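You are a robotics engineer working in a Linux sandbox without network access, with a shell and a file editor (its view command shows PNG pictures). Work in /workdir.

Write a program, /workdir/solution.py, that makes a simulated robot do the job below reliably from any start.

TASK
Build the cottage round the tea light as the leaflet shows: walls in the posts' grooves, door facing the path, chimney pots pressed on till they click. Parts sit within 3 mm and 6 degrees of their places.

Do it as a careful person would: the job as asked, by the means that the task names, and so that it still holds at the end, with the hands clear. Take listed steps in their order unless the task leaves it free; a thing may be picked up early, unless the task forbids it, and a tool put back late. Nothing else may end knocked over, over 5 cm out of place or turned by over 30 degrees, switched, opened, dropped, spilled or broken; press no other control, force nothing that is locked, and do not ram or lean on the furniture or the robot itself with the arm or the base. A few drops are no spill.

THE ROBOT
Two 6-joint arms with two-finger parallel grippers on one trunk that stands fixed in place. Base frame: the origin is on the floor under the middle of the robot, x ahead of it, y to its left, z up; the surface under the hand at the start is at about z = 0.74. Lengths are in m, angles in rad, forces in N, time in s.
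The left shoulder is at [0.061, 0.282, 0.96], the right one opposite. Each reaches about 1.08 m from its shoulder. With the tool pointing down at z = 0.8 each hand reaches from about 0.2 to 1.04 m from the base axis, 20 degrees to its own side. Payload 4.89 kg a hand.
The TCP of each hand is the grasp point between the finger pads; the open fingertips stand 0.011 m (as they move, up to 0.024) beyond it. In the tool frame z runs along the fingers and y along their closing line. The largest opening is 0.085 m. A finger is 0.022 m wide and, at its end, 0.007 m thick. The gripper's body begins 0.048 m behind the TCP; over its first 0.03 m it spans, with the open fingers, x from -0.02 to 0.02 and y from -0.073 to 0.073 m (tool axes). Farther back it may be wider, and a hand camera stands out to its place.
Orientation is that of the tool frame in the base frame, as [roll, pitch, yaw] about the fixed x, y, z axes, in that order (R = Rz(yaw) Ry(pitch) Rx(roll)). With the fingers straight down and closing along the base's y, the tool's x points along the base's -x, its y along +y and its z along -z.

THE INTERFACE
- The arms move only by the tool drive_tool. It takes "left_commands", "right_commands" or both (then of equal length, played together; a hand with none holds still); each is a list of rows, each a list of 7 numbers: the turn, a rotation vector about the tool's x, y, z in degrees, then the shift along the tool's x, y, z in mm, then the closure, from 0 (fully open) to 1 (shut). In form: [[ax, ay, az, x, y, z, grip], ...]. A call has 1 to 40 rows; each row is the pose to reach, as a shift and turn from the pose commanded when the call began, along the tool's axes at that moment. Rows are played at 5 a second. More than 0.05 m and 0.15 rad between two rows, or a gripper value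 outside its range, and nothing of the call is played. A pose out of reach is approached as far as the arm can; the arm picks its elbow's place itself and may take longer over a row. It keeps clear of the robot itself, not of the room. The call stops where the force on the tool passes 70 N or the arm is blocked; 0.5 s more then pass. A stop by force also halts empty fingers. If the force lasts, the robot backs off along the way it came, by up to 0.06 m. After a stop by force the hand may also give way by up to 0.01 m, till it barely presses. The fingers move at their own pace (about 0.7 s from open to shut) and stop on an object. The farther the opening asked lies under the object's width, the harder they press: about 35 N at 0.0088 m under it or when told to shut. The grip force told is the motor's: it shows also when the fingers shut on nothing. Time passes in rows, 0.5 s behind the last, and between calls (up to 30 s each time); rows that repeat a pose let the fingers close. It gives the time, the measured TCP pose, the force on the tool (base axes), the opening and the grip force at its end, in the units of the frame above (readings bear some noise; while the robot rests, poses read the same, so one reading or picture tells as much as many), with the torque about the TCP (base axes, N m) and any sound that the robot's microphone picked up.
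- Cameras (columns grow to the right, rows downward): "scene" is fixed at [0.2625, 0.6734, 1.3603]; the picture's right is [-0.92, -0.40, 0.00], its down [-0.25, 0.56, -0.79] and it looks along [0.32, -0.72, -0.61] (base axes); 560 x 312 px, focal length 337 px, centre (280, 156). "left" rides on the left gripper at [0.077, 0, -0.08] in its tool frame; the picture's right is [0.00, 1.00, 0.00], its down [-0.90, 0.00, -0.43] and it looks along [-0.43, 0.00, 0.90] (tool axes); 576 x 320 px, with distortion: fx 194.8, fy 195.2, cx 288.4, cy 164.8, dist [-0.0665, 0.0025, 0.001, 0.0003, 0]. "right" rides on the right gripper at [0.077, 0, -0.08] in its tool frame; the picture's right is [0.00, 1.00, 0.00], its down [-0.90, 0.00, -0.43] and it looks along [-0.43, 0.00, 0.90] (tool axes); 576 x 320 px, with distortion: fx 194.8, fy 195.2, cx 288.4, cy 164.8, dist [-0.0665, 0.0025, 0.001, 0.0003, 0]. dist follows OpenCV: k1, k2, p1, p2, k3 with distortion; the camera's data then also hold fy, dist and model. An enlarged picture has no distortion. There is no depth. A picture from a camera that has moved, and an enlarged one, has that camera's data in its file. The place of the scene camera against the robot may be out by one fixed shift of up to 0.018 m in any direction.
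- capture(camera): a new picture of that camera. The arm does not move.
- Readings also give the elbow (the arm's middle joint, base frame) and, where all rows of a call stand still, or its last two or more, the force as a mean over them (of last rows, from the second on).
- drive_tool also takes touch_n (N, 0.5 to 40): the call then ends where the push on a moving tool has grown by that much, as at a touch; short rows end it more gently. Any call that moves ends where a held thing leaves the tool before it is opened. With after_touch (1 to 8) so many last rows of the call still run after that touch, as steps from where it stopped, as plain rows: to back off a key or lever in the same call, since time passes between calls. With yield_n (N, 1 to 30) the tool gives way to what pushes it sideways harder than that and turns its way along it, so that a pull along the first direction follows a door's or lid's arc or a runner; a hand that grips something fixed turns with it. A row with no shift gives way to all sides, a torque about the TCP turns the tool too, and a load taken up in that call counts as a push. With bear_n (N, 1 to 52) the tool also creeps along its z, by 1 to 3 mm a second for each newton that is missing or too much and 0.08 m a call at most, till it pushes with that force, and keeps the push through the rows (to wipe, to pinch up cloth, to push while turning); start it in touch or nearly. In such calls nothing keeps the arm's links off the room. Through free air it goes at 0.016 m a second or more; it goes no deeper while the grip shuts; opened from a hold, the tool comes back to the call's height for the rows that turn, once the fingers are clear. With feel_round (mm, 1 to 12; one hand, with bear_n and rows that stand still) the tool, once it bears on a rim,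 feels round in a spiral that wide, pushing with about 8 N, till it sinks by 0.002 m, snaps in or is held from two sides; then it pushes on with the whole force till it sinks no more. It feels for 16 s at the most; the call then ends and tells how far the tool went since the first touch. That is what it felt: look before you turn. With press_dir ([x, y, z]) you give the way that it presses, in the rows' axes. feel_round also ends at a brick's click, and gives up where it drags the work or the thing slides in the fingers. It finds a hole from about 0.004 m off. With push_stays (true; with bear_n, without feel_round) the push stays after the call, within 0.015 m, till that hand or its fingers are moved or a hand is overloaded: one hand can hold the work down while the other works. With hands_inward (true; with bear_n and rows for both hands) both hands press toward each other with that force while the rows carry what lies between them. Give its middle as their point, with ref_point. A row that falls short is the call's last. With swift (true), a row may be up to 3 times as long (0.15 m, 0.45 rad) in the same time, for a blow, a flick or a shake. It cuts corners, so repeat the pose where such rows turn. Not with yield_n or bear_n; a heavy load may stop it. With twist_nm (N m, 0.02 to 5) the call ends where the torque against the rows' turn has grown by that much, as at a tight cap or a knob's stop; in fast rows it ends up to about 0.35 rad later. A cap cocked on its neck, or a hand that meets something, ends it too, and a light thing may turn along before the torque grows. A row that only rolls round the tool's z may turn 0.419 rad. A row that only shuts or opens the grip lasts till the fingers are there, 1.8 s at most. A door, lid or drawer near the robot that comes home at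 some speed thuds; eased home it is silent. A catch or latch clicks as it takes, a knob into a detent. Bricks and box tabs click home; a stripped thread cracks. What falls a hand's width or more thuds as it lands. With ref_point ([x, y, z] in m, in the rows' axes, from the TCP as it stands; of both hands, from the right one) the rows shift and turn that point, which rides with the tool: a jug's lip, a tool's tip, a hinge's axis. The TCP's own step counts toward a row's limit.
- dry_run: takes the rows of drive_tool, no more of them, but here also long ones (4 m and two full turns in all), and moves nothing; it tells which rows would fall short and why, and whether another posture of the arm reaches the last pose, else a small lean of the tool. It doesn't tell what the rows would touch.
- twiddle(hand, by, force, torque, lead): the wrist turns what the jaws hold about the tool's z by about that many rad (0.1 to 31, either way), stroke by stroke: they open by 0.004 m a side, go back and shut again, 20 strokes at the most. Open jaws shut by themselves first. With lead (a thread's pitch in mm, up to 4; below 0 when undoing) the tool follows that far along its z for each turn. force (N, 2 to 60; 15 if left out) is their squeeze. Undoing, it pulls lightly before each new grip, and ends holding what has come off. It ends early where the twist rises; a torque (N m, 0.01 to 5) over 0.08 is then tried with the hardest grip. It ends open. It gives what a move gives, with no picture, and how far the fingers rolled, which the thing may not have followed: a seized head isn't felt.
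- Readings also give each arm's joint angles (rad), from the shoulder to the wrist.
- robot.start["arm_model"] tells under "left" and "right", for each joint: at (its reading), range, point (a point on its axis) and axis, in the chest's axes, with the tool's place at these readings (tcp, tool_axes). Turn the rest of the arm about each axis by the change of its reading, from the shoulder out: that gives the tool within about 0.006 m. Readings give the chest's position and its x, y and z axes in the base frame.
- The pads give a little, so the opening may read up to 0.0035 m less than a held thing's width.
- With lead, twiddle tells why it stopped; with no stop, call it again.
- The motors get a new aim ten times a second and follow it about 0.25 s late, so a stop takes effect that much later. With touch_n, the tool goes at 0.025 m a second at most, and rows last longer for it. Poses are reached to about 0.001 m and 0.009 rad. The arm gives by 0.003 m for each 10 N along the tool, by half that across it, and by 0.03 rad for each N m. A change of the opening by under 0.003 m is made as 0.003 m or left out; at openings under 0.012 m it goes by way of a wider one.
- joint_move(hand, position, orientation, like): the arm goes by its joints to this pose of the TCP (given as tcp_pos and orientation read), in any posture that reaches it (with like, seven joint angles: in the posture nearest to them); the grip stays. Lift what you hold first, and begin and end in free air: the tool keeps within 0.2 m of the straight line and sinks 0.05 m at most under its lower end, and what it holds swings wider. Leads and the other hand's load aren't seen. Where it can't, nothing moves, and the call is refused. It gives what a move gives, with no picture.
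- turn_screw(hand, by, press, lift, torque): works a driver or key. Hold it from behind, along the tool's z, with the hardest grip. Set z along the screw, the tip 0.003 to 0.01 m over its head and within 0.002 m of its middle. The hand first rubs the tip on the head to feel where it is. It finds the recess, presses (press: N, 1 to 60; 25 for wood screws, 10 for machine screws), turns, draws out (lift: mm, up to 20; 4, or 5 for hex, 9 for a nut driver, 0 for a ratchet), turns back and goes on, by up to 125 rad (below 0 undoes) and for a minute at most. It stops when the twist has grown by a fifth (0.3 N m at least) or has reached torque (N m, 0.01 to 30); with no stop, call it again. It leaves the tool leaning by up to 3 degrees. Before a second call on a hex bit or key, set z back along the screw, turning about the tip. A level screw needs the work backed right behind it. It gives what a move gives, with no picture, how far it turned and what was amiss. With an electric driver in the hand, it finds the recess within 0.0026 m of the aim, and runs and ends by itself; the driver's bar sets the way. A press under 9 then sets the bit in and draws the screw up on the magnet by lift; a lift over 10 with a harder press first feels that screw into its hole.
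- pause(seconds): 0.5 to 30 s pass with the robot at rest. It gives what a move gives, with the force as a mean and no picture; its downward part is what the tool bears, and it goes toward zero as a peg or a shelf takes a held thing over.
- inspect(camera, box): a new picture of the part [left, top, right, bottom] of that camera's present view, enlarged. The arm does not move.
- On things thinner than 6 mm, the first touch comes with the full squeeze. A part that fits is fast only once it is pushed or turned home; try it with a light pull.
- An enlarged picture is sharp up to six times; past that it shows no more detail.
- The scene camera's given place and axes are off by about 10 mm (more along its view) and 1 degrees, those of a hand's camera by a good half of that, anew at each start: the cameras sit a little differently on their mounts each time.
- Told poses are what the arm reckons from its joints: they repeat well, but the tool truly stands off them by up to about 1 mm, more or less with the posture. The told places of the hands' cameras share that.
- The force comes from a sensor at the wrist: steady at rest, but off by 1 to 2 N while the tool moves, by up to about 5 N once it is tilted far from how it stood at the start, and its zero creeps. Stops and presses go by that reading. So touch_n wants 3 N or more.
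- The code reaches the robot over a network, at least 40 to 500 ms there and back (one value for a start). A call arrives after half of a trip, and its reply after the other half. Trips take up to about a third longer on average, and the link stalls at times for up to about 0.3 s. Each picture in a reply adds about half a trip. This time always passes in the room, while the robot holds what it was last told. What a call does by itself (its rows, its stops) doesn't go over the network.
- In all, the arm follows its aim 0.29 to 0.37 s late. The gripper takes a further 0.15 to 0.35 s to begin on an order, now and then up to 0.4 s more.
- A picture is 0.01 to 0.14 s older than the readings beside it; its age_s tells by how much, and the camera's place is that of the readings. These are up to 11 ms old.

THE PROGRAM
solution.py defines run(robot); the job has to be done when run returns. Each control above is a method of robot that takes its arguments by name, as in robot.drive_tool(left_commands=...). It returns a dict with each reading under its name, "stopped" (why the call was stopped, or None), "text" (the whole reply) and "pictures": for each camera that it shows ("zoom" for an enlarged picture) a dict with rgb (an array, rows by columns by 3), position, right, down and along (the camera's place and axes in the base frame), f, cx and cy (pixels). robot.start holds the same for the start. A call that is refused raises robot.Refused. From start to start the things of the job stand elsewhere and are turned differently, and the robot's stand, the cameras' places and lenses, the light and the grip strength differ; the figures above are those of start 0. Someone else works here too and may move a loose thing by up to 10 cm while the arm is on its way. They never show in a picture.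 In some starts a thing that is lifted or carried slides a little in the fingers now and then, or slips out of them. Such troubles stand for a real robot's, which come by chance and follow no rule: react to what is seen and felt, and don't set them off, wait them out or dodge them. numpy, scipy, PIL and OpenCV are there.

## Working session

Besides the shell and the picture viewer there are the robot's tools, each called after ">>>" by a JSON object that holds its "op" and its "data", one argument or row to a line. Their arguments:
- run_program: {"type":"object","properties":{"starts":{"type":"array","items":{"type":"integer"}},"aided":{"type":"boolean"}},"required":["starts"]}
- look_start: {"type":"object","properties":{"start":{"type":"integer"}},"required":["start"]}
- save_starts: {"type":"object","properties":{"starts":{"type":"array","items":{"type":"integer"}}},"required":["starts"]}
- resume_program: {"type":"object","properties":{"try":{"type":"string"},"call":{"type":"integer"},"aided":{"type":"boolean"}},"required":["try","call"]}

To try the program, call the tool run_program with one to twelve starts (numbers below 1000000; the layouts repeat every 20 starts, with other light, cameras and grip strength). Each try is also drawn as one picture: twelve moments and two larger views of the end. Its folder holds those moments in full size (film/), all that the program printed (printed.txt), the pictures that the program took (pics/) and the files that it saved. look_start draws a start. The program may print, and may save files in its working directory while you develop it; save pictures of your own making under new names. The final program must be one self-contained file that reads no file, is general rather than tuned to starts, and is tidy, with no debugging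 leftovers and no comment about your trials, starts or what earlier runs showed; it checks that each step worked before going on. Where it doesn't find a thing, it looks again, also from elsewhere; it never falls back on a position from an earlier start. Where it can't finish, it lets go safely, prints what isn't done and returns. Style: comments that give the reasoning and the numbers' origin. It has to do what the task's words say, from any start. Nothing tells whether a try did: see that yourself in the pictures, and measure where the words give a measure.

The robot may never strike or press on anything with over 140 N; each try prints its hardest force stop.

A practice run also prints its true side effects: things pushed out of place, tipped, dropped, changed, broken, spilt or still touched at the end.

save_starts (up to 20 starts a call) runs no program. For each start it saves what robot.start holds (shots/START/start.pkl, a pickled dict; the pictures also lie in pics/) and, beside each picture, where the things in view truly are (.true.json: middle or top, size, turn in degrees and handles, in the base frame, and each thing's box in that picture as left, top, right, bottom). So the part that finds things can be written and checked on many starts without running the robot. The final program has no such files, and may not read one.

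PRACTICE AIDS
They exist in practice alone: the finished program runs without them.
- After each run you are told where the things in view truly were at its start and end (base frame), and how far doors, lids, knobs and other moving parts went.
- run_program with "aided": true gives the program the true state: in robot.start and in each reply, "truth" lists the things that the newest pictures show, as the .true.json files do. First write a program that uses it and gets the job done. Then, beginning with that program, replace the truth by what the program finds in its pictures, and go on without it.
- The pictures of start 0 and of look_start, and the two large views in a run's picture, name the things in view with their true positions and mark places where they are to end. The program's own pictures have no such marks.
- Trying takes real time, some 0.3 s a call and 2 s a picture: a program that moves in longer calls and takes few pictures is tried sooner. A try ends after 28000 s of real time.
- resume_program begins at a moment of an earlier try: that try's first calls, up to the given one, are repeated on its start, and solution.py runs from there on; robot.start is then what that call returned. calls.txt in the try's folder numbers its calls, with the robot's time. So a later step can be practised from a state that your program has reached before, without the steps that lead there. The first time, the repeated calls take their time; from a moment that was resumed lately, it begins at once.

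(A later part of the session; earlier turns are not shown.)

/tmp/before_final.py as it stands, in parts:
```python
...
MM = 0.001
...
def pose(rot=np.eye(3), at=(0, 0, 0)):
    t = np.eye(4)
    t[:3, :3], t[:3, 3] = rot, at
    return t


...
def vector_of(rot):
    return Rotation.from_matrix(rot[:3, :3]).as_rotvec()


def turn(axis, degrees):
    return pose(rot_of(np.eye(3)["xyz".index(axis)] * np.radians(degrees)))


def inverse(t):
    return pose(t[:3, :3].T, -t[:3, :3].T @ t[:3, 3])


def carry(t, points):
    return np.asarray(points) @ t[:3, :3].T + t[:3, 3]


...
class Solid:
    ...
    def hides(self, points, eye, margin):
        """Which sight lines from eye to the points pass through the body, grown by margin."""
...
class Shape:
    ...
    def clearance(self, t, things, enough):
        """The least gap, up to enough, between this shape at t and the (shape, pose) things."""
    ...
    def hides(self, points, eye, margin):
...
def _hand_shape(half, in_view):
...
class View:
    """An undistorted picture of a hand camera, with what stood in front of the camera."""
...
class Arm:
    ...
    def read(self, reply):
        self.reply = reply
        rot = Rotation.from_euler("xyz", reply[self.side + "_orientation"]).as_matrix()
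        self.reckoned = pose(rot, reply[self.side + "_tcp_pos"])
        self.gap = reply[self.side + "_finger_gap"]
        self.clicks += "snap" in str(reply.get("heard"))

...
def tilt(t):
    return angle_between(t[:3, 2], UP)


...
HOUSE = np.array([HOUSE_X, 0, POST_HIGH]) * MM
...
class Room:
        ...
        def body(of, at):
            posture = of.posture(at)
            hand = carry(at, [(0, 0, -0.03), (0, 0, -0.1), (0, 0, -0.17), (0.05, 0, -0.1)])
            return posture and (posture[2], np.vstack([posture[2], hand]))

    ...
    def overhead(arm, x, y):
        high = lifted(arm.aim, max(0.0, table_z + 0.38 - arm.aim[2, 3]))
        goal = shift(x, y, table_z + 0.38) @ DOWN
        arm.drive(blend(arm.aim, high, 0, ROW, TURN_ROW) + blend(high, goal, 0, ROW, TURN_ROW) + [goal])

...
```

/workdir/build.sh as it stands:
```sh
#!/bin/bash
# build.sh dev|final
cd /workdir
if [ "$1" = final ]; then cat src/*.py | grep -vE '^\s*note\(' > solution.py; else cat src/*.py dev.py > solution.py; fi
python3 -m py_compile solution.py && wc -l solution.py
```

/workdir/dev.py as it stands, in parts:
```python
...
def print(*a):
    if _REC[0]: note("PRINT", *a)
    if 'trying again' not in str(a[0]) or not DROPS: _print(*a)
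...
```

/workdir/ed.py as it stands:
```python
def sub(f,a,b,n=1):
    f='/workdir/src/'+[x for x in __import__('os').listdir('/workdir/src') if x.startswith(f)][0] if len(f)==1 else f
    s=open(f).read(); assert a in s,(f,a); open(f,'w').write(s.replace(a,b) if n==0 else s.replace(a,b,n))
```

```bash
cd /workdir; cp -r src src_bak24; cat > /tmp/e.py <<'E'
import sys; sys.path.insert(0,'/workdir')
from ed import sub
# geometry
sub('a','''        self.edges = np.unique((creases * np.sign''','''        # An edge and its reverse are one direction; any skew vector serves to pick one of the two.
        self.edges = np.unique((creases * np.sign''')
sub('a','''    """A convex turned body from (radius, height) pairs in mm."""''','''    """A convex turned body from (radius, height) pairs in mm. 20 sides are round to 1.2 %."""''')
sub('a','''        shown = ~self.hides(points, eye, -0.12 * MM)
''','''        shown = ~self.hides(points, eye, -0.12 * MM)  # shrunk a little, or an edge would hide itself
''')
# kit
sub('b','''    """How far the fingertips stand beyond the TCP: they swing on links 57 mm long."""''',
 '''    """How far the fingertips stand beyond the TCP.

    They swing on links 57 mm long, which gives the stated 11 mm when open and 24 mm when shut.
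    """''')
sub('b','''def _hand_shape(half, in_view):
    tip =''','''def _hand_shape(half, in_view):
    # The pads have the stated 22 x 7 mm. Links, wrist and camera are outlines taken from pictures.
    tip =''')
# vision
sub('c','''        self.smooth = cv2.GaussianBlur(self.rgb, (0, 0), 0.7)
''','''        self.smooth = cv2.GaussianBlur(self.rgb, (0, 0), 0.7)  # takes off the grain, but no edge
''')
sub('c','''    # Then least squares on the nearest edges, with the odd ones weighted down.''',
 '''    # Then least squares on the nearest edges, with those beyond the gate (px) weighted down.''')
sub('c','''        if abs(max(sides) - 187) > 22 or''','''        # The top is 183 x 143 mm, its green sides add a little, and the camera is not yet calibrated.
        if abs(max(sides) - 187) > 22 or''')
sub('c','''        blue = view.smooth[..., 2]
''','''        blue = view.smooth[..., 2]  # the pale stones have far more of it than the lawn
''')
sub('c','''            if miss.min() < 25 * MM:
''','''            if miss.min() < 25 * MM:  # under half the way to the next socket
''')
# arm
sub('d','''        """t, leant towards the shoulder about pivot as far as it takes to reach it with ease."""''',
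 '''        """t, leant towards the shoulder about pivot till the elbow has 0.45 rad of bend to spare."""''')
sub('d','''                if rows and np.linalg.norm(swing) > 150:
''','''                if rows and np.linalg.norm(swing) > 150:  # a rotation vector flips at 180 degrees
''')
sub('d','''                for travel in options:
                    cost''','''                for travel in options:
                    # Sideways error (mm) counts most; height and tilt (degrees) matter far less.
                    cost''')
sub('d','''        """An enlarged picture that takes in the points, with a margin round them."""''',
 '''        """An enlarged picture of the points and a margin round them, at most the sharp six times."""''')
# parts
sub('e','''PALE = (10, 100, 0.07)
''','''# Colours are given as View.colour reads them off the parts, with room for shade and gleam.
PALE = (10, 100, 0.07)
''')
sub('e','''    bites tell how far the fingertips reach past that point; the deepest is the best.
''','''    bites tell how far the fingertips reach past that point; the deepest is the best. Fees and
    costs only rank grasps: 1 is as bad as leaning the hand by 25 degrees (see strain).
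''')
sub('e','''    """Edges found count for a pose and edges missing count against it."""''',
 '''    """Edges found count for a pose and edges missing count against it; a half or so is chance."""''')
sub('e','''    axes = np.c_[np.sqrt(1 - z * z)''','''    # Steps of the golden angle spread 300 directions evenly over a ball.
    axes = np.c_[np.sqrt(1 - z * z)''')
sub('e','''    found = [m for m in found if m.sum()''','''    # size is the paint's radius in px: end-on it still fills a tenth of its square, and spans 2.
    found = [m for m in found if m.sum()''')
# room
sub('f','''            step = inverse(stops[i]) @ stops[j]
''','''            step = inverse(stops[i]) @ stops[j]
            # A stop counts as 30 mm of way, and a radian of turn as 80 mm.
''')
sub('f','''            cost = (np.linalg.norm(vector_of(inverse(arm.aim) @ t))''','''            # In radians of wrist turn. A blocked sight, or one within 50 degrees of another, costs most.
            cost = (np.linalg.norm(vector_of(inverse(arm.aim) @ t))''')
# search
sub('g','''    def overhead(arm, x, y):
''','''    def overhead(arm, x, y):
        # From 0.38 m up the hand clears the leaflet, and its camera takes in the whole board.
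''')
sub('g','''    for left, lean in reversed(list(enumerate((25, 45, 38, 38, 10)))):
''','''    # One steep view, then slanting ones from other sides, which tell height and tilt.
    for left, lean in reversed(list(enumerate((25, 45, 38, 38, 10)))):
''')
# grasp
sub('h','''        for extra, fee in ((22 * MM, 0.0)''','''        # A wide opening forgives an error of place; a narrow one fits between neighbours.
        for extra, fee in ((22 * MM, 0.0)''')
sub('h','''            gain = shape.clearance(end, loose, 0.06)''','''            # The gain is the room won round the part (m), less a fifth of the push.
            gain = shape.clearance(end, loose, 0.06)''')
# job
sub('i','''    if grasp.opening - grasp.width < 8 * MM:
''','''    if grasp.opening - grasp.width < 8 * MM:  # too tight for the motors' 1 mm steps
''')
sub('i','''    if not max(grasp.width - 4 * MM''','''    # The pads give by up to 3.5 mm.
    if not max(grasp.width - 4 * MM''')
sub('i','''        # A gentle first touch, a quicker slide, and a gentle end on the seat.
''','''        # A gentle first touch, a quicker slide, and a gentle end on the seat. The sensor needs 3 N.
''')
sub('i','''    ends = [min(carry(p, [(6.5 * MM, 0, 0)''','''    # A groove runs from 4 to 9 mm off the post's axis.
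    ends = [min(carry(p, [(6.5 * MM, 0, 0)''')
sub('i','''        if part.pose is not None and np.linalg.norm(part.pose[:2, 3] - HOUSE[:2]) < 0.16:
''','''        # The eaves reach 85 mm from the middle, and the open hand needs 73 mm more.
        if part.pose is not None and np.linalg.norm(part.pose[:2, 3] - HOUSE[:2]) < 0.16:
''')
E
python3 /tmp/e.py && ./build.sh final && python3 lint.py && python3 - <<'E'
import ast
def norm(f):
    t=ast.parse(open(f).read())
    for n in ast.walk(t):
        if isinstance(n,(ast.FunctionDef,ast.ClassDef,ast.Module)) and n.body and isinstance(n.body[0],ast.Expr) and isinstance(getattr(n.body[0],'value',None),ast.Constant): n.body[0].value.value=''
    return ast.dump(t)
print('same code',norm('/tmp/before_final.py')==norm('/workdir/solution.py'))
E
grep -nE "note\(|open\(|pickle|truth|DROP|start [0-9]|trial|earlier run" solution.py; python3 -c "
import numpy as np
print(1-np.cos(np.pi/20), np.hypot(56.5,64.5))
f=lambda g: np.sqrt(0.057 ** 2 - (g / 2 - 0.006) ** 2) - 0.0327
print(f(0.085),f(0))"
```

```text
2427 solution.py
unused global _
undefined set()
lengths Counter({105: 33, 110: 4})
triple blank 0
same code True
1338:    def in_open(self, arm, t, margin, things, rival=None):
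1369:                    if rung is not None and self.in_open(arm, rung, margin, things):
1373:        opens = [i for i, t in enumerate(stops) if self.in_open(arm, t, margin, things)]
1447:            if self.in_open(arm, t, 3 * MARGIN, self.things(), vantage(arm.twin)):
1629:        if t is None or not room.in_open(arm, t, 3 * MARGIN, room.things(), vantage(arm.twin)):
0.01231165940486223 85.74672005388894
0.011080703511935484 0.023983330883073556
```

```bash
cd /workdir; python3 - <<'E'
from ed import sub
sub('e',"    # size is the paint's radius in px: end-on it still fills a tenth of its square, and spans 2.\n","    # size is the paint's radius in px. The limits admit a part seen end-on, or nearer than thought.\n")
E
./build.sh final && python3 lint.py; cp solution.py solution_final_a.py
cat > /workdir/chk.py <<'E'
"""chk.py: reads the pasted 'truly, at the end' lines from stdin, prints the errors against the base"""
import sys,re,numpy as np
want={'battery tea light':[(26,0,784,None)],'grooved corner post':[(-12,-46,799,0),(-12,46,799,-90),(64,-46,799,90),(64,46,799,180)],
'plain wall':[(64,0,803,90)],'window wall':[(26,-46,803,0),(26,46,803,0)],'door wall':[(-12,0,803,90)],'cottage roof':[(26,0,871.5,90)],
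'fir tree':[(-68,-46,791,None)],'chimney pot':[(-18,0,909,None),(70,0,909,None)]}
for l in sys.stdin:
    it=[(n.strip(),np.array(eval(p))*1000,float(t)) for n,p,t in re.findall(r'([a-z -]+) middle (\[.*?\]), turned (-?[\d.]+)',l)]
    if not it: continue
    B=[p for n,p,t in it if n=='cottage base'][0]; worst=0; wa=0; c=0
    for n,p,t in it:
        if n in want:
            q=p-[B[0],B[1],0]; w=min(want[n],key=lambda w:np.linalg.norm(q-w[:3])); worst=max(worst,np.linalg.norm(q-w[:3])); c+=1
            if w[3] is not None:
                m=360 if 'post' in n else 180; wa=max(wa,abs((t-w[3]+m/2)%m-m/2))
    print(c,'parts; worst',round(worst,1),'mm',wa,'deg')
E
```

```text
2427 solution.py
unused global _
undefined set()
lengths Counter({105: 33, 110: 4})
triple blank 0
```

>>> {"op": "run_program", "data": {
  "starts": [505,506,507,508,509,510,511,512,513,514,515,516]
}}

```text
start 505: the program ran to its end; ended at 555 s after 365 calls; force stops 0; side effects: none; picture: runs/025_start505/film.png
truly, at the start (base frame, m): battery tea light middle [0.552, -0.152, 0.765], turned -3.0 degrees; grooved corner post middle [0.63, -0.13, 0.796], turned -90.0 degrees; grooved corner post middle [0.688, -0.13, 0.796], turned 0.0 degrees; grooved corner post middle [0.746, -0.13, 0.796], turned -180.0 degrees; grooved corner post middle [0.804, -0.13, 0.796], turned -90.0 degrees; plain wall middle [0.765, 0.168, 0.788], turned -90.0 degrees; window wall middle [0.61, 0.168, 0.788], turned -90.0 degrees; window wall middle [0.83, 0.168, 0.788], turned -90.0 degrees; door wall middle [0.685, 0.168, 0.788], turned -90.0 degrees; cottage roof middle [0.679, 0.314, 0.787], turned -107.0 degrees; fir tree middle [0.788, -0.179, 0.786], turned -82.0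 degrees; chimney pot middle [0.733, -0.363, 0.762], turned -163.0 degrees; chimney pot middle [0.648, -0.252, 0.762], turned 33.0 degrees; red plug middle [0.596, -0.519, 0.747], turned -1.0 degrees; blue plug middle [0.656, -0.529, 0.747], turned -1.0 degrees; cottage base middle [0.72, 0.01, 0.761], turned -90.0 degrees
truly, at the end (base frame, m): battery tea light middle [0.746, 0.011, 0.784], turned 13.0 degrees; grooved corner post middle [0.708, -0.036, 0.799], turned 0.0 degrees; grooved corner post middle [0.707, 0.056, 0.799], turned -89.0 degrees; grooved corner post middle [0.784, -0.035, 0.799], turned 90.0 degrees; grooved corner post middle [0.784, 0.056, 0.799], turned -180.0 degrees; plain wall middle [0.784, 0.01, 0.803], turned -90.0 degrees; window wall middle [0.747, -0.035, 0.803], turned 1.0 degrees; window wall middle [0.746, 0.056, 0.803], turned 0.0 degrees; door wall middle [0.708, 0.01, 0.803], turned -89.0 degrees; cottage roof middle [0.746, 0.01, 0.871], turned -89.0 degrees; fir tree middle [0.652, -0.036, 0.791], turned -83.0 degrees; chimney pot middle [0.702, 0.009, 0.909], turned -144.0 degrees; chimney pot middle [0.79, 0.01, 0.909], turned 34.0 degrees; cottage base middle [0.72, 0.01, 0.761], turned -90.0 degrees; cottage project board middle [0.72, 0.01, 0.751], turned -90.0 degrees; red plug middle [0.596, -0.519, 0.747], turned -1.0 degrees
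the post stands the wrong way round; trying again
The cottage is built.

start 506: the program ran to its end; ended at 665 s after 368 calls; force stops 0; side effects: none; picture: runs/025_start506/film.png
truly, at the start (base frame, m): battery tea light middle [0.721, -0.333, 0.765], turned -40.0 degrees; grooved corner post middle [0.68, -0.08, 0.796], turned -90.0 degrees; grooved corner post middle [0.738, -0.08, 0.796], turned 0.0 degrees; grooved corner post middle [0.796, -0.08, 0.796], turned -180.0 degrees; grooved corner post middle [0.854, -0.08, 0.796], turned -90.0 degrees; plain wall middle [0.815, 0.218, 0.788], turned -90.0 degrees; window wall middle [0.66, 0.218, 0.788], turned -90.0 degrees; window wall middle [0.88, 0.218, 0.788], turned -90.0 degrees; door wall middle [0.735, 0.218, 0.788], turned -90.0 degrees; cottage roof middle [0.687, 0.404, 0.787], turned -169.0 degrees; fir tree middle [0.805, -0.343, 0.775], turned -146.0 degrees; chimney pot middle [0.853, -0.165, 0.762], turned 59.0 degrees; chimney pot middle [0.582, -0.158, 0.749], turned 95.0 degrees; cottage base middle [0.77, 0.06, 0.761], turned -90.0 degrees; red plug middle [0.646, -0.469, 0.747], turned -1.0 degrees; cottage project board middle [0.77, 0.06, 0.751], turned -90.0 degrees
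truly, at the end (base frame, m): battery tea light middle [0.794, 0.061, 0.784], turned 16.0 degrees; grooved corner post middle [0.757, 0.014, 0.799], turned 0.0 degrees; grooved corner post middle [0.757, 0.106, 0.799], turned -90.0 degrees; grooved corner post middle [0.833, 0.014, 0.799], turned 91.0 degrees; grooved corner post middle [0.833, 0.106, 0.799], turned -179.0 degrees; plain wall middle [0.833, 0.06, 0.803], turned -90.0 degrees; window wall middle [0.796, 0.013, 0.803], turned 0.0 degrees; window wall middle [0.795, 0.106, 0.803], turned -1.0 degrees; door wall middle [0.758, 0.06, 0.803], turned -90.0 degrees; cottage roof middle [0.795, 0.06, 0.871], turned -90.0 degrees; fir tree middle [0.701, 0.014, 0.791], turned -115.0 degrees; chimney pot middle [0.751, 0.06, 0.909], turned 60.0 degrees; chimney pot middle [0.839, 0.06, 0.909], turned -75.0 degrees; cottage base middle [0.769, 0.06, 0.761], turned -90.0 degrees; cottage project board middle [0.77, 0.06, 0.751], turned -90.0 degrees; folded blue t-shirt middle [0.73, 0.6, 0.771], turned -89.0 degrees
The cottage is built.

start 507: the program ran to its end; ended at 680 s after 426 calls; force stops 0; side effects: none; picture: runs/025_start507/film.png
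truly, at the start (base frame, m): battery tea light middle [0.739, -0.236, 0.769], turned -76.0 degrees; grooved corner post middle [0.73, -0.18, 0.796], turned -90.0 degrees; grooved corner post middle [0.788, -0.18, 0.796], turned 0.0 degrees; grooved corner post middle [0.846, -0.18, 0.796], turned -180.0 degrees; grooved corner post middle [0.904, -0.18, 0.796], turned -90.0 degrees; plain wall middle [0.865, 0.118, 0.788], turned -90.0 degrees; window wall middle [0.71, 0.118, 0.788], turned -90.0 degrees; window wall middle [0.93, 0.118, 0.788], turned -90.0 degrees; door wall middle [0.785, 0.118, 0.788], turned -90.0 degrees; cottage roof middle [0.778, 0.289, 0.787], turned 140.0 degrees; fir tree middle [0.742, -0.31, 0.786], turned -50.0 degrees; chimney pot middle [0.65, -0.275, 0.751], turned -8.0 degrees; chimney pot middle [0.67, -0.314, 0.762], turned 140.0 degrees; red plug middle [0.696, -0.568, 0.747], turned -1.0 degrees; blue plug middle [0.756, -0.578, 0.747], turned -1.0 degrees; cottage base middle [0.82, -0.04, 0.761], turned -90.0 degrees
truly, at the end (base frame, m): battery tea light middle [0.846, -0.039, 0.784], turned -91.0 degrees; grooved corner post middle [0.808, -0.085, 0.799], turned 0.0 degrees; grooved corner post middle [0.808, 0.007, 0.799], turned -90.0 degrees; grooved corner post middle [0.884, -0.085, 0.799], turned 90.0 degrees; plain wall middle [0.884, -0.038, 0.803], turned -90.0 degrees; window wall middle [0.846, -0.085, 0.803], turned 0.0 degrees; window wall middle [0.846, 0.007, 0.803], turned 1.0 degrees; door wall middle [0.807, -0.038, 0.803], turned -90.0 degrees; cottage roof middle [0.846, -0.039, 0.871], turned 90.0 degrees; fir tree middle [0.751, -0.086, 0.791], turned -40.0 degrees; chimney pot middle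 [0.89, -0.039, 0.909], turned 12.0 degrees; chimney pot middle [0.802, -0.039, 0.909], turned 128.0 degrees; cottage base middle [0.82, -0.039, 0.761], turned -90.0 degrees; cottage project board middle [0.82, -0.04, 0.751], turned -90.0 degrees; folded blue t-shirt middle [0.78, 0.501, 0.771], turned -89.0 degrees; red plug middle [0.696, -0.568, 0.747], turned -1.0 degrees
the post slipped out of the fingers; trying again
the window wall slipped out of the fingers; trying again
The cottage is built.

start 508: the program ran to its end; ended at 554 s after 366 calls; force stops 0; side effects: none; picture: runs/025_start508/film.png
truly, at the start (base frame, m): battery tea light middle [0.616, -0.162, 0.769], turned 135.0 degrees; grooved corner post middle [0.63, -0.08, 0.796], turned -90.0 degrees; grooved corner post middle [0.688, -0.08, 0.796], turned 0.0 degrees; grooved corner post middle [0.746, -0.08, 0.796], turned -180.0 degrees; grooved corner post middle [0.804, -0.08, 0.796], turned -90.0 degrees; plain wall middle [0.765, 0.218, 0.788], turned -90.0 degrees; window wall middle [0.61, 0.218, 0.788], turned -90.0 degrees; window wall middle [0.83, 0.218, 0.788], turned -90.0 degrees; door wall middle [0.685, 0.218, 0.788], turned -90.0 degrees; cottage roof middle [0.762, 0.367, 0.787], turned 28.0 degrees; fir tree middle [0.828, -0.148, 0.786], turned 40.0 degrees; chimney pot middle [0.519, -0.14, 0.751], turned -99.0 degrees; chimney pot middle [0.638, -0.335, 0.751], turned -97.0 degrees; cottage base middle [0.72, 0.06, 0.761], turned -90.0 degrees; cottage project board middle [0.72, 0.06, 0.751], turned -90.0 degrees; red plug middle [0.596, -0.469, 0.747], turned -1.0 degrees
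truly, at the end (base frame, m): battery tea light middle [0.745, 0.06, 0.784], turned 135.0 degrees; grooved corner post middle [0.707, 0.014, 0.799], turned 0.0 degrees; grooved corner post middle [0.707, 0.106, 0.799], turned -90.0 degrees; grooved corner post middle [0.783, 0.014, 0.799], turned 90.0 degrees; grooved corner post middle [0.783, 0.106, 0.799], turned -180.0 degrees; plain wall middle [0.783, 0.06, 0.803], turned -90.0 degrees; window wall middle [0.746, 0.014, 0.803], turned 0.0 degrees; window wall middle [0.746, 0.106, 0.803], turned 1.0 degrees; door wall middle [0.708, 0.06, 0.803], turned -90.0 degrees; cottage roof middle [0.745, 0.06, 0.871], turned 90.0 degrees; fir tree middle [0.651, 0.014, 0.791], turned 45.0 degrees; chimney pot middle [0.789, 0.059, 0.909], turned -99.0 degrees; chimney pot middle [0.701, 0.06, 0.909], turned -128.0 degrees; cottage base middle [0.719, 0.06, 0.761], turned -90.0 degrees; cottage project board middle [0.72, 0.06, 0.751], turned -90.0 degrees; red plug middle [0.596, -0.469, 0.747], turned -1.0 degrees
The cottage is built.

start 509: the program ran to its end; ended at 633 s after 376 calls; force stops 0; side effects: none; picture: runs/025_start509/film.png
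truly, at the start (base frame, m): battery tea light middle [0.824, -0.391, 0.769], turned -70.0 degrees; grooved corner post middle [0.63, -0.23, 0.796], turned -90.0 degrees; grooved corner post middle [0.688, -0.23, 0.796], turned 0.0 degrees; grooved corner post middle [0.746, -0.23, 0.796], turned -180.0 degrees; grooved corner post middle [0.804, -0.23, 0.796], turned -90.0 degrees; plain wall middle [0.765, 0.068, 0.788], turned -90.0 degrees; window wall middle [0.61, 0.068, 0.788], turned -90.0 degrees; window wall middle [0.83, 0.068, 0.788], turned -90.0 degrees; door wall middle [0.685, 0.068, 0.788], turned -90.0 degrees; cottage roof middle [0.651, 0.238, 0.787], turned 36.0 degrees; fir tree middle [0.575, -0.184, 0.786], turned 138.0 degrees; chimney pot middle [0.54, -0.244, 0.749], turned -91.0 degrees; chimney pot middle [0.685, -0.424, 0.762], turned -145.0 degrees; cottage base middle [0.72, -0.09, 0.761], turned -90.0 degrees; cottage project board middle [0.72, -0.09, 0.751], turned -90.0 degrees; red plug middle [0.596, -0.619, 0.747], turned -1.0 degrees
truly, at the end (base frame, m): battery tea light middle [0.746, -0.09, 0.784], turned -71.0 degrees; grooved corner post middle [0.708, -0.136, 0.799], turned 0.0 degrees; grooved corner post middle [0.708, -0.044, 0.799], turned -90.0 degrees; grooved corner post middle [0.785, -0.136, 0.799], turned 90.0 degrees; grooved corner post middle [0.784, -0.044, 0.799], turned 180.0 degrees; plain wall middle [0.785, -0.09, 0.803], turned -90.0 degrees; window wall middle [0.747, -0.136, 0.803], turned 0.0 degrees; window wall middle [0.747, -0.043, 0.803], turned 0.0 degrees; door wall middle [0.708, -0.09, 0.803], turned -90.0 degrees; cottage roof middle [0.746, -0.09, 0.872], turned 90.0 degrees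; fir tree middle [0.652, -0.137, 0.791], turned 137.0 degrees; chimney pot middle [0.79, -0.09, 0.909], turned 172.0 degrees; chimney pot middle [0.702, -0.09, 0.909], turned -145.0 degrees; cottage base middle [0.72, -0.09, 0.761], turned -90.0 degrees; cottage project board middle [0.72, -0.09, 0.751], turned -90.0 degrees; folded blue t-shirt middle [0.68, 0.451, 0.771], turned -89.0 degrees
the post stands the wrong way round; trying again
The cottage is built.

start 510: the program ran to its end; ended at 667 s after 365 calls; force stops 0; side effects: none; picture: runs/025_start510/film.png
truly, at the start (base frame, m): battery tea light middle [0.819, -0.266, 0.769], turned 118.0 degrees; grooved corner post middle [0.63, -0.13, 0.796], turned -90.0 degrees; grooved corner post middle [0.688, -0.13, 0.796], turned 0.0 degrees; grooved corner post middle [0.746, -0.13, 0.796], turned -180.0 degrees; grooved corner post middle [0.804, -0.13, 0.796], turned -90.0 degrees; plain wall middle [0.765, 0.168, 0.788], turned -90.0 degrees; window wall middle [0.61, 0.168, 0.788], turned -90.0 degrees; window wall middle [0.83, 0.168, 0.788], turned -90.0 degrees; door wall middle [0.685, 0.168, 0.788], turned -90.0 degrees; cottage roof middle [0.713, 0.29, 0.787], turned 93.0 degrees; fir tree middle [0.579, -0.227, 0.786], turned -42.0 degrees; chimney pot middle [0.697, -0.255, 0.762], turned 178.0 degrees; chimney pot middle [0.841, 0.031, 0.762], turned -82.0 degrees; cottage base middle [0.72, 0.01, 0.761], turned -90.0 degrees; cottage project board middle [0.72, 0.01, 0.751], turned -90.0 degrees; red plug middle [0.596, -0.519, 0.747], turned -1.0 degrees
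truly, at the end (base frame, m): battery tea light middle [0.745, 0.01, 0.784], turned 131.0 degrees; grooved corner post middle [0.707, -0.037, 0.799], turned 0.0 degrees; grooved corner post middle [0.707, 0.055, 0.799], turned -90.0 degrees; grooved corner post middle [0.783, -0.037, 0.799], turned 90.0 degrees; grooved corner post middle [0.783, 0.056, 0.799], turned 180.0 degrees; plain wall middle [0.783, 0.009, 0.803], turned -90.0 degrees; window wall middle [0.745, -0.037, 0.803], turned 1.0 degrees; window wall middle [0.745, 0.056, 0.803], turned 1.0 degrees; door wall middle [0.707, 0.009, 0.803], turned -90.0 degrees; cottage roof middle [0.745, 0.009, 0.871], turned 90.0 degrees; fir tree middle [0.651, -0.037, 0.791], turned -44.0 degrees; chimney pot middle [0.789, 0.01, 0.909], turned 177.0 degrees; chimney pot middle [0.701, 0.009, 0.909], turned -87.0 degrees; cottage base middle [0.719, 0.009, 0.761], turned -90.0 degrees; cottage project board middle [0.72, 0.01, 0.751], turned -90.0 degrees; red plug middle [0.596, -0.519, 0.747], turned -1.0 degrees
The cottage is built.

start 511: the program ran to its end; ended at 911 s after 474 calls; force stops 0; side effects: none; picture: runs/025_start511/film.png
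truly, at the start (base frame, m): battery tea light middle [0.844, -0.355, 0.769], turned -98.0 degrees; grooved corner post middle [0.68, -0.23, 0.796], turned -90.0 degrees; grooved corner post middle [0.738, -0.23, 0.796], turned 0.0 degrees; grooved corner post middle [0.796, -0.23, 0.796], turned -180.0 degrees; grooved corner post middle [0.854, -0.23, 0.796], turned -90.0 degrees; plain wall middle [0.815, 0.068, 0.788], turned -90.0 degrees; window wall middle [0.66, 0.068, 0.788], turned -90.0 degrees; window wall middle [0.88, 0.068, 0.788], turned -90.0 degrees; door wall middle [0.735, 0.068, 0.788], turned -90.0 degrees; cottage roof middle [0.759, 0.243, 0.787], turned -144.0 degrees; fir tree middle [0.54, -0.179, 0.751], turned 171.0 degrees; chimney pot middle [0.757, -0.336, 0.762], turned 45.0 degrees; chimney pot middle [0.593, -0.434, 0.749], turned -106.0 degrees; red plug middle [0.646, -0.619, 0.747], turned -1.0 degrees; blue plug middle [0.706, -0.629, 0.747], turned -1.0 degrees; black plug middle [0.676, -0.694, 0.747], turned -1.0 degrees
truly, at the end (base frame, m): battery tea light middle [0.797, -0.09, 0.784], turned -99.0 degrees; grooved corner post middle [0.758, -0.136, 0.799], turned 0.0 degrees; grooved corner post middle [0.758, -0.044, 0.799], turned -90.0 degrees; grooved corner post middle [0.834, -0.136, 0.799], turned 90.0 degrees; grooved corner post middle [0.834, -0.044, 0.799], turned 180.0 degrees; plain wall middle [0.834, -0.09, 0.803], turned -90.0 degrees; window wall middle [0.796, -0.136, 0.803], turned 0.0 degrees; window wall middle [0.795, -0.043, 0.803], turned 0.0 degrees; door wall middle [0.757, -0.09, 0.803], turned -90.0 degrees; cottage roof middle [0.796, -0.09, 0.872], turned -90.0 degrees; fir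 tree middle [0.702, -0.136, 0.791], turned 149.0 degrees; chimney pot middle [0.752, -0.09, 0.909], turned 46.0 degrees; chimney pot middle [0.84, -0.09, 0.909], turned 150.0 degrees; cottage base middle [0.77, -0.09, 0.761], turned -90.0 degrees; cottage project board middle [0.77, -0.09, 0.751], turned -90.0 degrees; folded blue t-shirt middle [0.73, 0.45, 0.771], turned -89.0 degrees
the door wall slipped out of the fingers; trying again
the chimney pot has moved; trying again
The cottage is built.

start 512: the program ran to its end; ended at 673 s after 397 calls; force stops 0; side effects: none; picture: runs/025_start512/film.png
truly, at the start (base frame, m): battery tea light middle [0.792, -0.269, 0.769], turned 113.0 degrees; grooved corner post middle [0.58, -0.13, 0.796], turned -90.0 degrees; grooved corner post middle [0.638, -0.13, 0.796], turned 0.0 degrees; grooved corner post middle [0.696, -0.13, 0.796], turned -180.0 degrees; grooved corner post middle [0.754, -0.13, 0.796], turned -90.0 degrees; plain wall middle [0.715, 0.168, 0.788], turned -90.0 degrees; window wall middle [0.56, 0.168, 0.788], turned -90.0 degrees; window wall middle [0.78, 0.168, 0.788], turned -90.0 degrees; door wall middle [0.635, 0.168, 0.788], turned -90.0 degrees; cottage roof middle [0.722, 0.316, 0.787], turned 92.0 degrees; fir tree middle [0.541, -0.189, 0.786], turned 99.0 degrees; chimney pot middle [0.699, -0.391, 0.749], turned -15.0 degrees; chimney pot middle [0.619, -0.235, 0.762], turned 48.0 degrees; red plug middle [0.546, -0.519, 0.747], turned -1.0 degrees; blue plug middle [0.606, -0.529, 0.747], turned -1.0 degrees; cottage base middle [0.67, 0.01, 0.761], turned -90.0 degrees
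truly, at the end (base frame, m): battery tea light middle [0.695, 0.01, 0.784], turned 114.0 degrees; grooved corner post middle [0.657, -0.037, 0.799], turned 0.0 degrees; grooved corner post middle [0.657, 0.055, 0.799], turned -90.0 degrees; grooved corner post middle [0.733, -0.037, 0.799], turned 89.0 degrees; grooved corner post middle [0.733, 0.055, 0.799], turned -179.0 degrees; plain wall middle [0.733, 0.01, 0.803], turned -90.0 degrees; window wall middle [0.695, -0.037, 0.803], turned 1.0 degrees; window wall middle [0.695, 0.055, 0.803], turned 0.0 degrees; door wall middle [0.656, 0.009, 0.803], turned -90.0 degrees; cottage roof middle [0.696, 0.009, 0.872], turned 90.0 degrees; fir tree middle [0.601, -0.037, 0.791], turned 100.0 degrees; chimney pot middle [0.652, 0.009, 0.909], turned 100.0 degrees; chimney pot middle [0.74, 0.009, 0.909], turned 48.0 degrees; cottage base middle [0.669, 0.009, 0.761], turned -90.0 degrees; cottage project board middle [0.67, 0.01, 0.751], turned -90.0 degrees; folded blue t-shirt middle [0.63, 0.55, 0.771], turned -89.0 degrees
the chimney pot slipped out of the fingers; trying again
the chimney pot slipped out of the fingers; trying again
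The cottage is built.

start 513: the program ran to its end; ended at 600 s after 353 calls; force stops 0; side effects: none; picture: runs/025_start513/film.png
truly, at the start (base frame, m): battery tea light middle [0.544, -0.039, 0.758], turned 116.0 degrees; grooved corner post middle [0.63, -0.08, 0.796], turned -90.0 degrees; grooved corner post middle [0.688, -0.08, 0.796], turned 0.0 degrees; grooved corner post middle [0.746, -0.08, 0.796], turned -180.0 degrees; grooved corner post middle [0.804, -0.08, 0.796], turned -90.0 degrees; plain wall middle [0.765, 0.218, 0.788], turned -90.0 degrees; window wall middle [0.61, 0.218, 0.788], turned -90.0 degrees; window wall middle [0.83, 0.218, 0.788], turned -90.0 degrees; door wall middle [0.685, 0.218, 0.788], turned -90.0 degrees; cottage roof middle [0.732, 0.37, 0.787], turned 137.0 degrees; fir tree middle [0.623, -0.181, 0.786], turned 7.0 degrees; chimney pot middle [0.595, -0.062, 0.762], turned -42.0 degrees; chimney pot middle [0.53, -0.153, 0.749], turned 62.0 degrees; folded blue t-shirt middle [0.68, 0.6, 0.771], turned -89.0 degrees; folded blue t-shirt middle [0.69, 0.604, 0.75], turned -91.0 degrees; blue plug middle [0.656, -0.479, 0.747], turned -1.0 degrees
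truly, at the end (base frame, m): battery tea light middle [0.747, 0.06, 0.784], turned 115.0 degrees; grooved corner post middle [0.708, 0.014, 0.799], turned 0.0 degrees; grooved corner post middle [0.708, 0.106, 0.799], turned -90.0 degrees; grooved corner post middle [0.784, 0.014, 0.799], turned 89.0 degrees; grooved corner post middle [0.785, 0.106, 0.799], turned 180.0 degrees; plain wall middle [0.785, 0.06, 0.803], turned -90.0 degrees; window wall middle [0.746, 0.015, 0.803], turned 0.0 degrees; window wall middle [0.747, 0.105, 0.803], turned 0.0 degrees; door wall middle [0.708, 0.06, 0.803], turned -90.0 degrees; cottage roof middle [0.747, 0.061, 0.871], turned 90.0 degrees; fir tree middle [0.652, 0.014, 0.791], turned 9.0 degrees; chimney pot middle [0.703, 0.061, 0.909], turned -52.0 degrees; chimney pot middle [0.791, 0.06, 0.909], turned 28.0 degrees; cottage base middle [0.72, 0.06, 0.761], turned -90.0 degrees; cottage project board middle [0.72, 0.06, 0.751], turned -90.0 degrees; red plug middle [0.596, -0.469, 0.747], turned -1.0 degrees
The cottage is built.

start 514: the program ran to its end; ended at 585 s after 361 calls; force stops 0; side effects: none; picture: runs/025_start514/film.png
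truly, at the start (base frame, m): battery tea light middle [0.546, -0.483, 0.765], turned 169.0 degrees; grooved corner post middle [0.58, -0.23, 0.796], turned -90.0 degrees; grooved corner post middle [0.638, -0.23, 0.796], turned 0.0 degrees; grooved corner post middle [0.696, -0.23, 0.796], turned -180.0 degrees; grooved corner post middle [0.754, -0.23, 0.796], turned -90.0 degrees; plain wall middle [0.715, 0.068, 0.788], turned -90.0 degrees; window wall middle [0.56, 0.068, 0.788], turned -90.0 degrees; window wall middle [0.78, 0.068, 0.788], turned -90.0 degrees; door wall middle [0.635, 0.068, 0.788], turned -90.0 degrees; cottage roof middle [0.593, 0.238, 0.787], turned 8.0 degrees; fir tree middle [0.649, -0.332, 0.786], turned -104.0 degrees; chimney pot middle [0.47, -0.377, 0.751], turned -131.0 degrees; chimney pot middle [0.602, -0.5, 0.751], turned 72.0 degrees; cottage base middle [0.67, -0.09, 0.761], turned -90.0 degrees; cottage project board middle [0.67, -0.09, 0.751], turned -90.0 degrees; red plug middle [0.546, -0.619, 0.747], turned -1.0 degrees
truly, at the end (base frame, m): battery tea light middle [0.694, -0.089, 0.784], turned -144.0 degrees; grooved corner post middle [0.657, -0.136, 0.799], turned 0.0 degrees; grooved corner post middle [0.657, -0.044, 0.799], turned -90.0 degrees; grooved corner post middle [0.733, -0.136, 0.799], turned 91.0 degrees; grooved corner post middle [0.733, -0.044, 0.799], turned 180.0 degrees; plain wall middle [0.733, -0.09, 0.803], turned -89.0 degrees; window wall middle [0.696, -0.136, 0.803], turned 1.0 degrees; window wall middle [0.695, -0.043, 0.803], turned 0.0 degrees; door wall middle [0.657, -0.09, 0.803], turned -90.0 degrees; cottage roof middle [0.695, -0.09, 0.871], turned 90.0 degrees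; fir tree middle [0.601, -0.137, 0.791], turned -93.0 degrees; chimney pot middle [0.739, -0.09, 0.909], turned -114.0 degrees; chimney pot middle [0.651, -0.09, 0.909], turned 87.0 degrees; cottage base middle [0.669, -0.09, 0.761], turned -90.0 degrees; cottage project board middle [0.67, -0.09, 0.751], turned -90.0 degrees; red plug middle [0.546, -0.619, 0.747], turned -1.0 degrees
The cottage is built.

start 515: the program ran to its end; ended at 549 s after 369 calls; force stops 0; side effects: none; picture: runs/025_start515/film.png
truly, at the start (base frame, m): battery tea light middle [0.5, -0.37, 0.764], turned -73.0 degrees; grooved corner post middle [0.58, -0.18, 0.796], turned -90.0 degrees; grooved corner post middle [0.638, -0.18, 0.796], turned 0.0 degrees; grooved corner post middle [0.696, -0.18, 0.796], turned -180.0 degrees; grooved corner post middle [0.754, -0.18, 0.796], turned -90.0 degrees; plain wall middle [0.715, 0.118, 0.788], turned -90.0 degrees; window wall middle [0.56, 0.118, 0.788], turned -90.0 degrees; window wall middle [0.78, 0.118, 0.788], turned -90.0 degrees; door wall middle [0.635, 0.118, 0.788], turned -90.0 degrees; cottage roof middle [0.646, 0.257, 0.787], turned 142.0 degrees; fir tree middle [0.795, -0.347, 0.786], turned 2.0 degrees; chimney pot middle [0.653, -0.277, 0.762], turned 99.0 degrees; chimney pot middle [0.764, -0.301, 0.762], turned -19.0 degrees; cottage base middle [0.67, -0.04, 0.761], turned -90.0 degrees; cottage project board middle [0.67, -0.04, 0.751], turned -90.0 degrees; cottage leaflet middle [0.921, -0.04, 0.873], turned -90.0 degrees
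truly, at the end (base frame, m): battery tea light middle [0.697, -0.04, 0.784], turned -73.0 degrees; grooved corner post middle [0.658, -0.086, 0.799], turned 1.0 degrees; grooved corner post middle [0.658, 0.006, 0.799], turned -91.0 degrees; grooved corner post middle [0.734, -0.085, 0.799], turned 90.0 degrees; grooved corner post middle [0.734, 0.007, 0.799], turned -180.0 degrees; plain wall middle [0.734, -0.039, 0.803], turned -90.0 degrees; window wall middle [0.697, -0.086, 0.803], turned 0.0 degrees; window wall middle [0.696, 0.006, 0.803], turned 0.0 degrees; door wall middle [0.658, -0.039, 0.803], turned -90.0 degrees; cottage roof middle [0.697, -0.039, 0.871], turned 90.0 degrees; fir tree middle [0.602, -0.086, 0.791], turned 17.0 degrees; chimney pot middle [0.741, -0.039, 0.909], turned 81.0 degrees; chimney pot middle [0.653, -0.039, 0.909], turned -15.0 degrees; cottage base middle [0.67, -0.04, 0.761], turned -90.0 degrees; cottage project board middle [0.67, -0.04, 0.751], turned -90.0 degrees; red plug middle [0.546, -0.569, 0.747], turned -1.0 degrees
The cottage is built.

start 516: the program ran to its end; ended at 593 s after 395 calls; force stops 0; side effects: none; picture: runs/025_start516/film.png
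truly, at the start (base frame, m): battery tea light middle [0.827, -0.346, 0.769], turned 82.0 degrees; grooved corner post middle [0.63, -0.18, 0.796], turned -90.0 degrees; grooved corner post middle [0.688, -0.18, 0.796], turned 0.0 degrees; grooved corner post middle [0.746, -0.18, 0.796], turned -180.0 degrees; grooved corner post middle [0.804, -0.18, 0.796], turned -90.0 degrees; plain wall middle [0.765, 0.118, 0.788], turned -90.0 degrees; window wall middle [0.61, 0.118, 0.788], turned -90.0 degrees; window wall middle [0.83, 0.118, 0.788], turned -90.0 degrees; door wall middle [0.685, 0.118, 0.788], turned -90.0 degrees; cottage roof middle [0.617, 0.283, 0.787], turned 117.0 degrees; fir tree middle [0.637, -0.296, 0.786], turned -125.0 degrees; chimney pot middle [0.556, -0.12, 0.751], turned 113.0 degrees; chimney pot middle [0.604, -0.449, 0.751], turned -76.0 degrees; cottage base middle [0.72, -0.04, 0.761], turned -90.0 degrees; cottage project board middle [0.72, -0.04, 0.751], turned -90.0 degrees
truly, at the end (base frame, m): battery tea light middle [0.745, -0.041, 0.784], turned 97.0 degrees; grooved corner post middle [0.707, -0.087, 0.799], turned 0.0 degrees; grooved corner post middle [0.707, 0.005, 0.799], turned -90.0 degrees; grooved corner post middle [0.783, -0.087, 0.799], turned 90.0 degrees; grooved corner post middle [0.783, 0.005, 0.799], turned 179.0 degrees; plain wall middle [0.783, -0.042, 0.803], turned -89.0 degrees; window wall middle [0.745, -0.088, 0.803], turned 0.0 degrees; window wall middle [0.745, 0.005, 0.803], turned 0.0 degrees; door wall middle [0.707, -0.041, 0.803], turned -90.0 degrees; cottage roof middle [0.745, -0.041, 0.871], turned 90.0 degrees; fir tree middle [0.651, -0.087, 0.791], turned -114.0 degrees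; chimney pot middle [0.789, -0.041, 0.909], turned 124.0 degrees; chimney pot middle [0.701, -0.041, 0.909], turned -58.0 degrees; cottage base middle [0.719, -0.041, 0.761], turned -90.0 degrees; cottage project board middle [0.72, -0.04, 0.751], turned -90.0 degrees; red plug middle [0.596, -0.569, 0.747], turned -1.0 degrees
The cottage is built.
```

View /workdir/runs/025_start507/film.png

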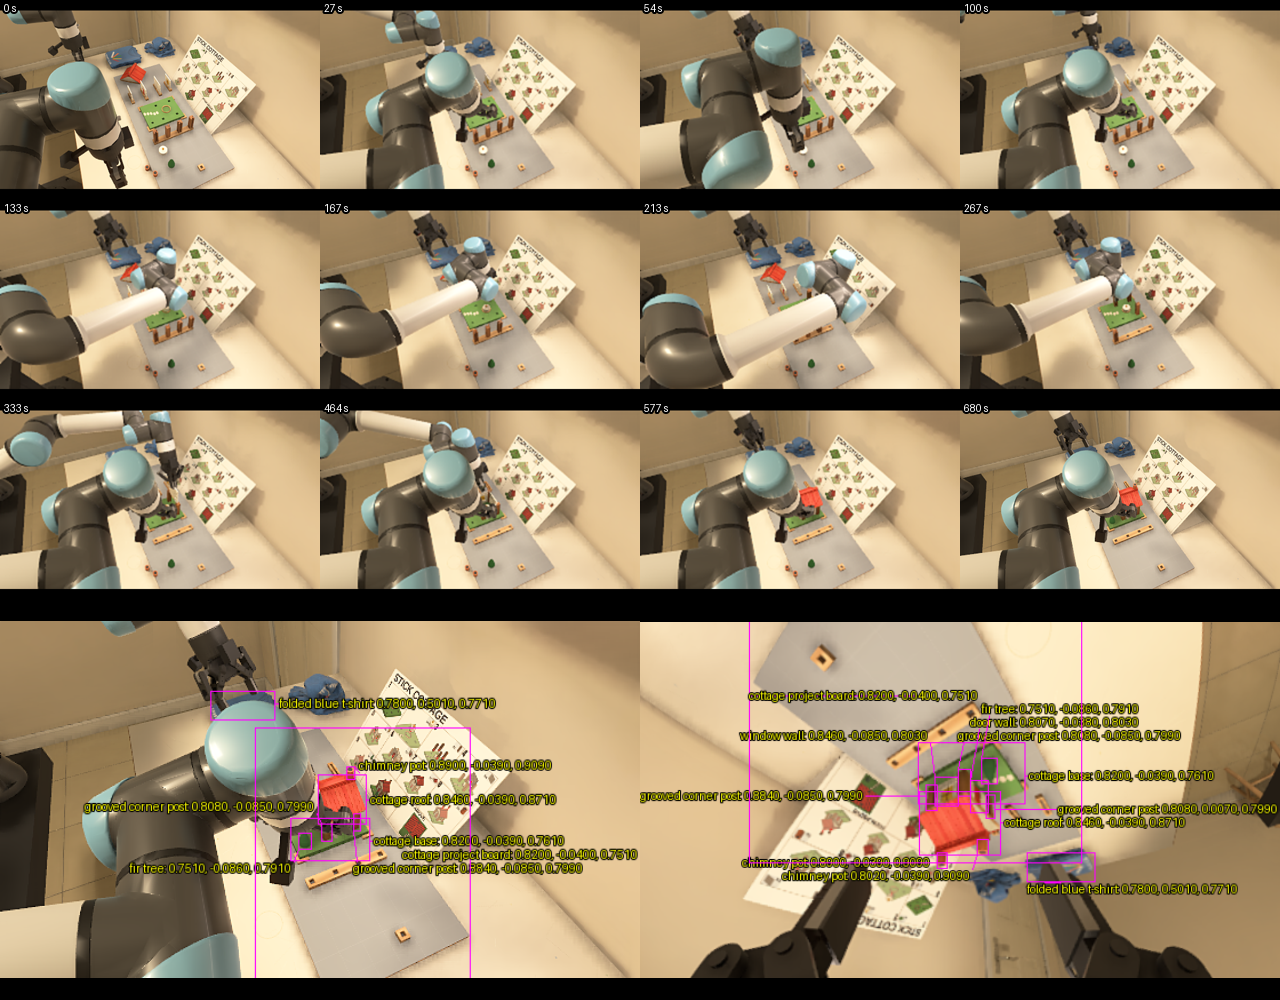

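```bash
cd /workdir; ls runs/025_start507 runs/025_start507/film; ls runs/025_start507/pics | tail -12; grep -h "sits post" runs/024_*/notes.txt | sed -e 's/.*\] 0\.\([0-9]*\) \[/\1 [/' | python3 -c "
import sys
m=[]
for l in sys.stdin:
    v=eval(l[l.index('['):]); m.append((v[0]-max(v[1:4]),v[0]-v[4]))
print(sorted(x[0] for x in m)[:10],sorted(x[1] for x in m)[:10])"
```

```text
runs/025_start507:
calls.txt
film
film.png
pics
printed.txt
solution.py

runs/025_start507/film:
00_0s.png
01_27s.png
02_54s.png
03_100s.png
04_133s.png
05_167s.png
06_213s.png
07_267s.png
08_333s.png
09_464s.png
10_577s.png
11_680s.png
458_zoom.json
458_zoom.png
459_zoom.json
459_zoom.png
467_zoom.json
467_zoom.png
468_zoom.json
468_zoom.png
472_zoom.json
472_zoom.png
473_zoom.json
473_zoom.pngTraceback (most recent call last):
  File "<string>", line 5, in <module>
    v=eval(l[l.index('['):]); m.append((v[0]-max(v[1:4]),v[0]-v[4]))
  File "<string>", line 1
    [116 235s] sits post [0.23, -0.43, -0.35]m [16.18, -9.24, -3.52]m 0.77 [153, 122, 61, 94, 115]
           ^
SyntaxError: invalid decimal literal
```

```bash
cd /workdir; python3 - <<'E'
import cv2,numpy as np,glob
fs=sorted(glob.glob('runs/025_start507/pics/*_zoom.png'))
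print(len(fs),fs[-8:])
ims=[cv2.imread(f) for f in fs[-4:]]
cv2.imwrite('/tmp/m.png',np.vstack([np.hstack(ims[:2]),np.hstack(ims[2:])]))
E
grep -h "sits post" runs/024_*/notes.txt | python3 -c "
import sys
m=[]
for l in sys.stdin:
    v=eval(l[l.rindex('['):]); m.append((v[0]-max(v[1:4]),v[0]-v[4]))
print(sorted(x[0] for x in m)[:10],sorted(x[1] for x in m)[:10])"
```

```text
126 ['runs/025_start507/pics/449_zoom.png', 'runs/025_start507/pics/452_zoom.png', 'runs/025_start507/pics/458_zoom.png', 'runs/025_start507/pics/459_zoom.png', 'runs/025_start507/pics/467_zoom.png', 'runs/025_start507/pics/468_zoom.png', 'runs/025_start507/pics/472_zoom.png', 'runs/025_start507/pics/473_zoom.png']
[21, 26, 26, 26, 27, 27, 28, 30, 30, 30] [31, 32, 32, 34, 35, 35, 35, 35, 35, 37]
```

View /tmp/m.png

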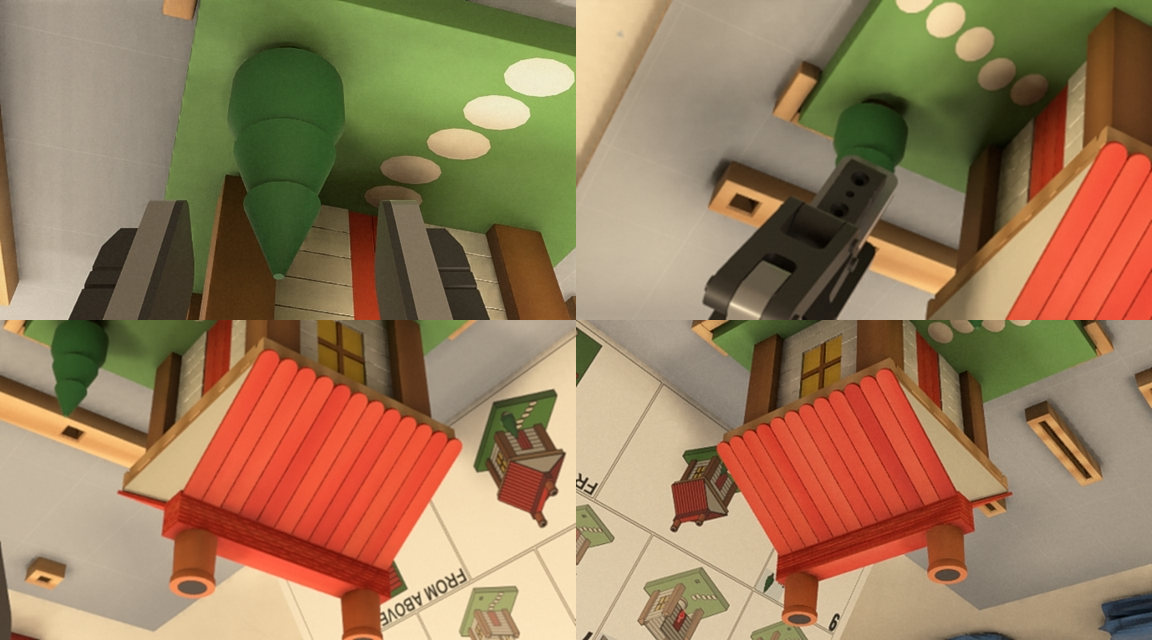

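```bash
cd /workdir; ./build.sh dev
```

```text
2545 solution.py
```

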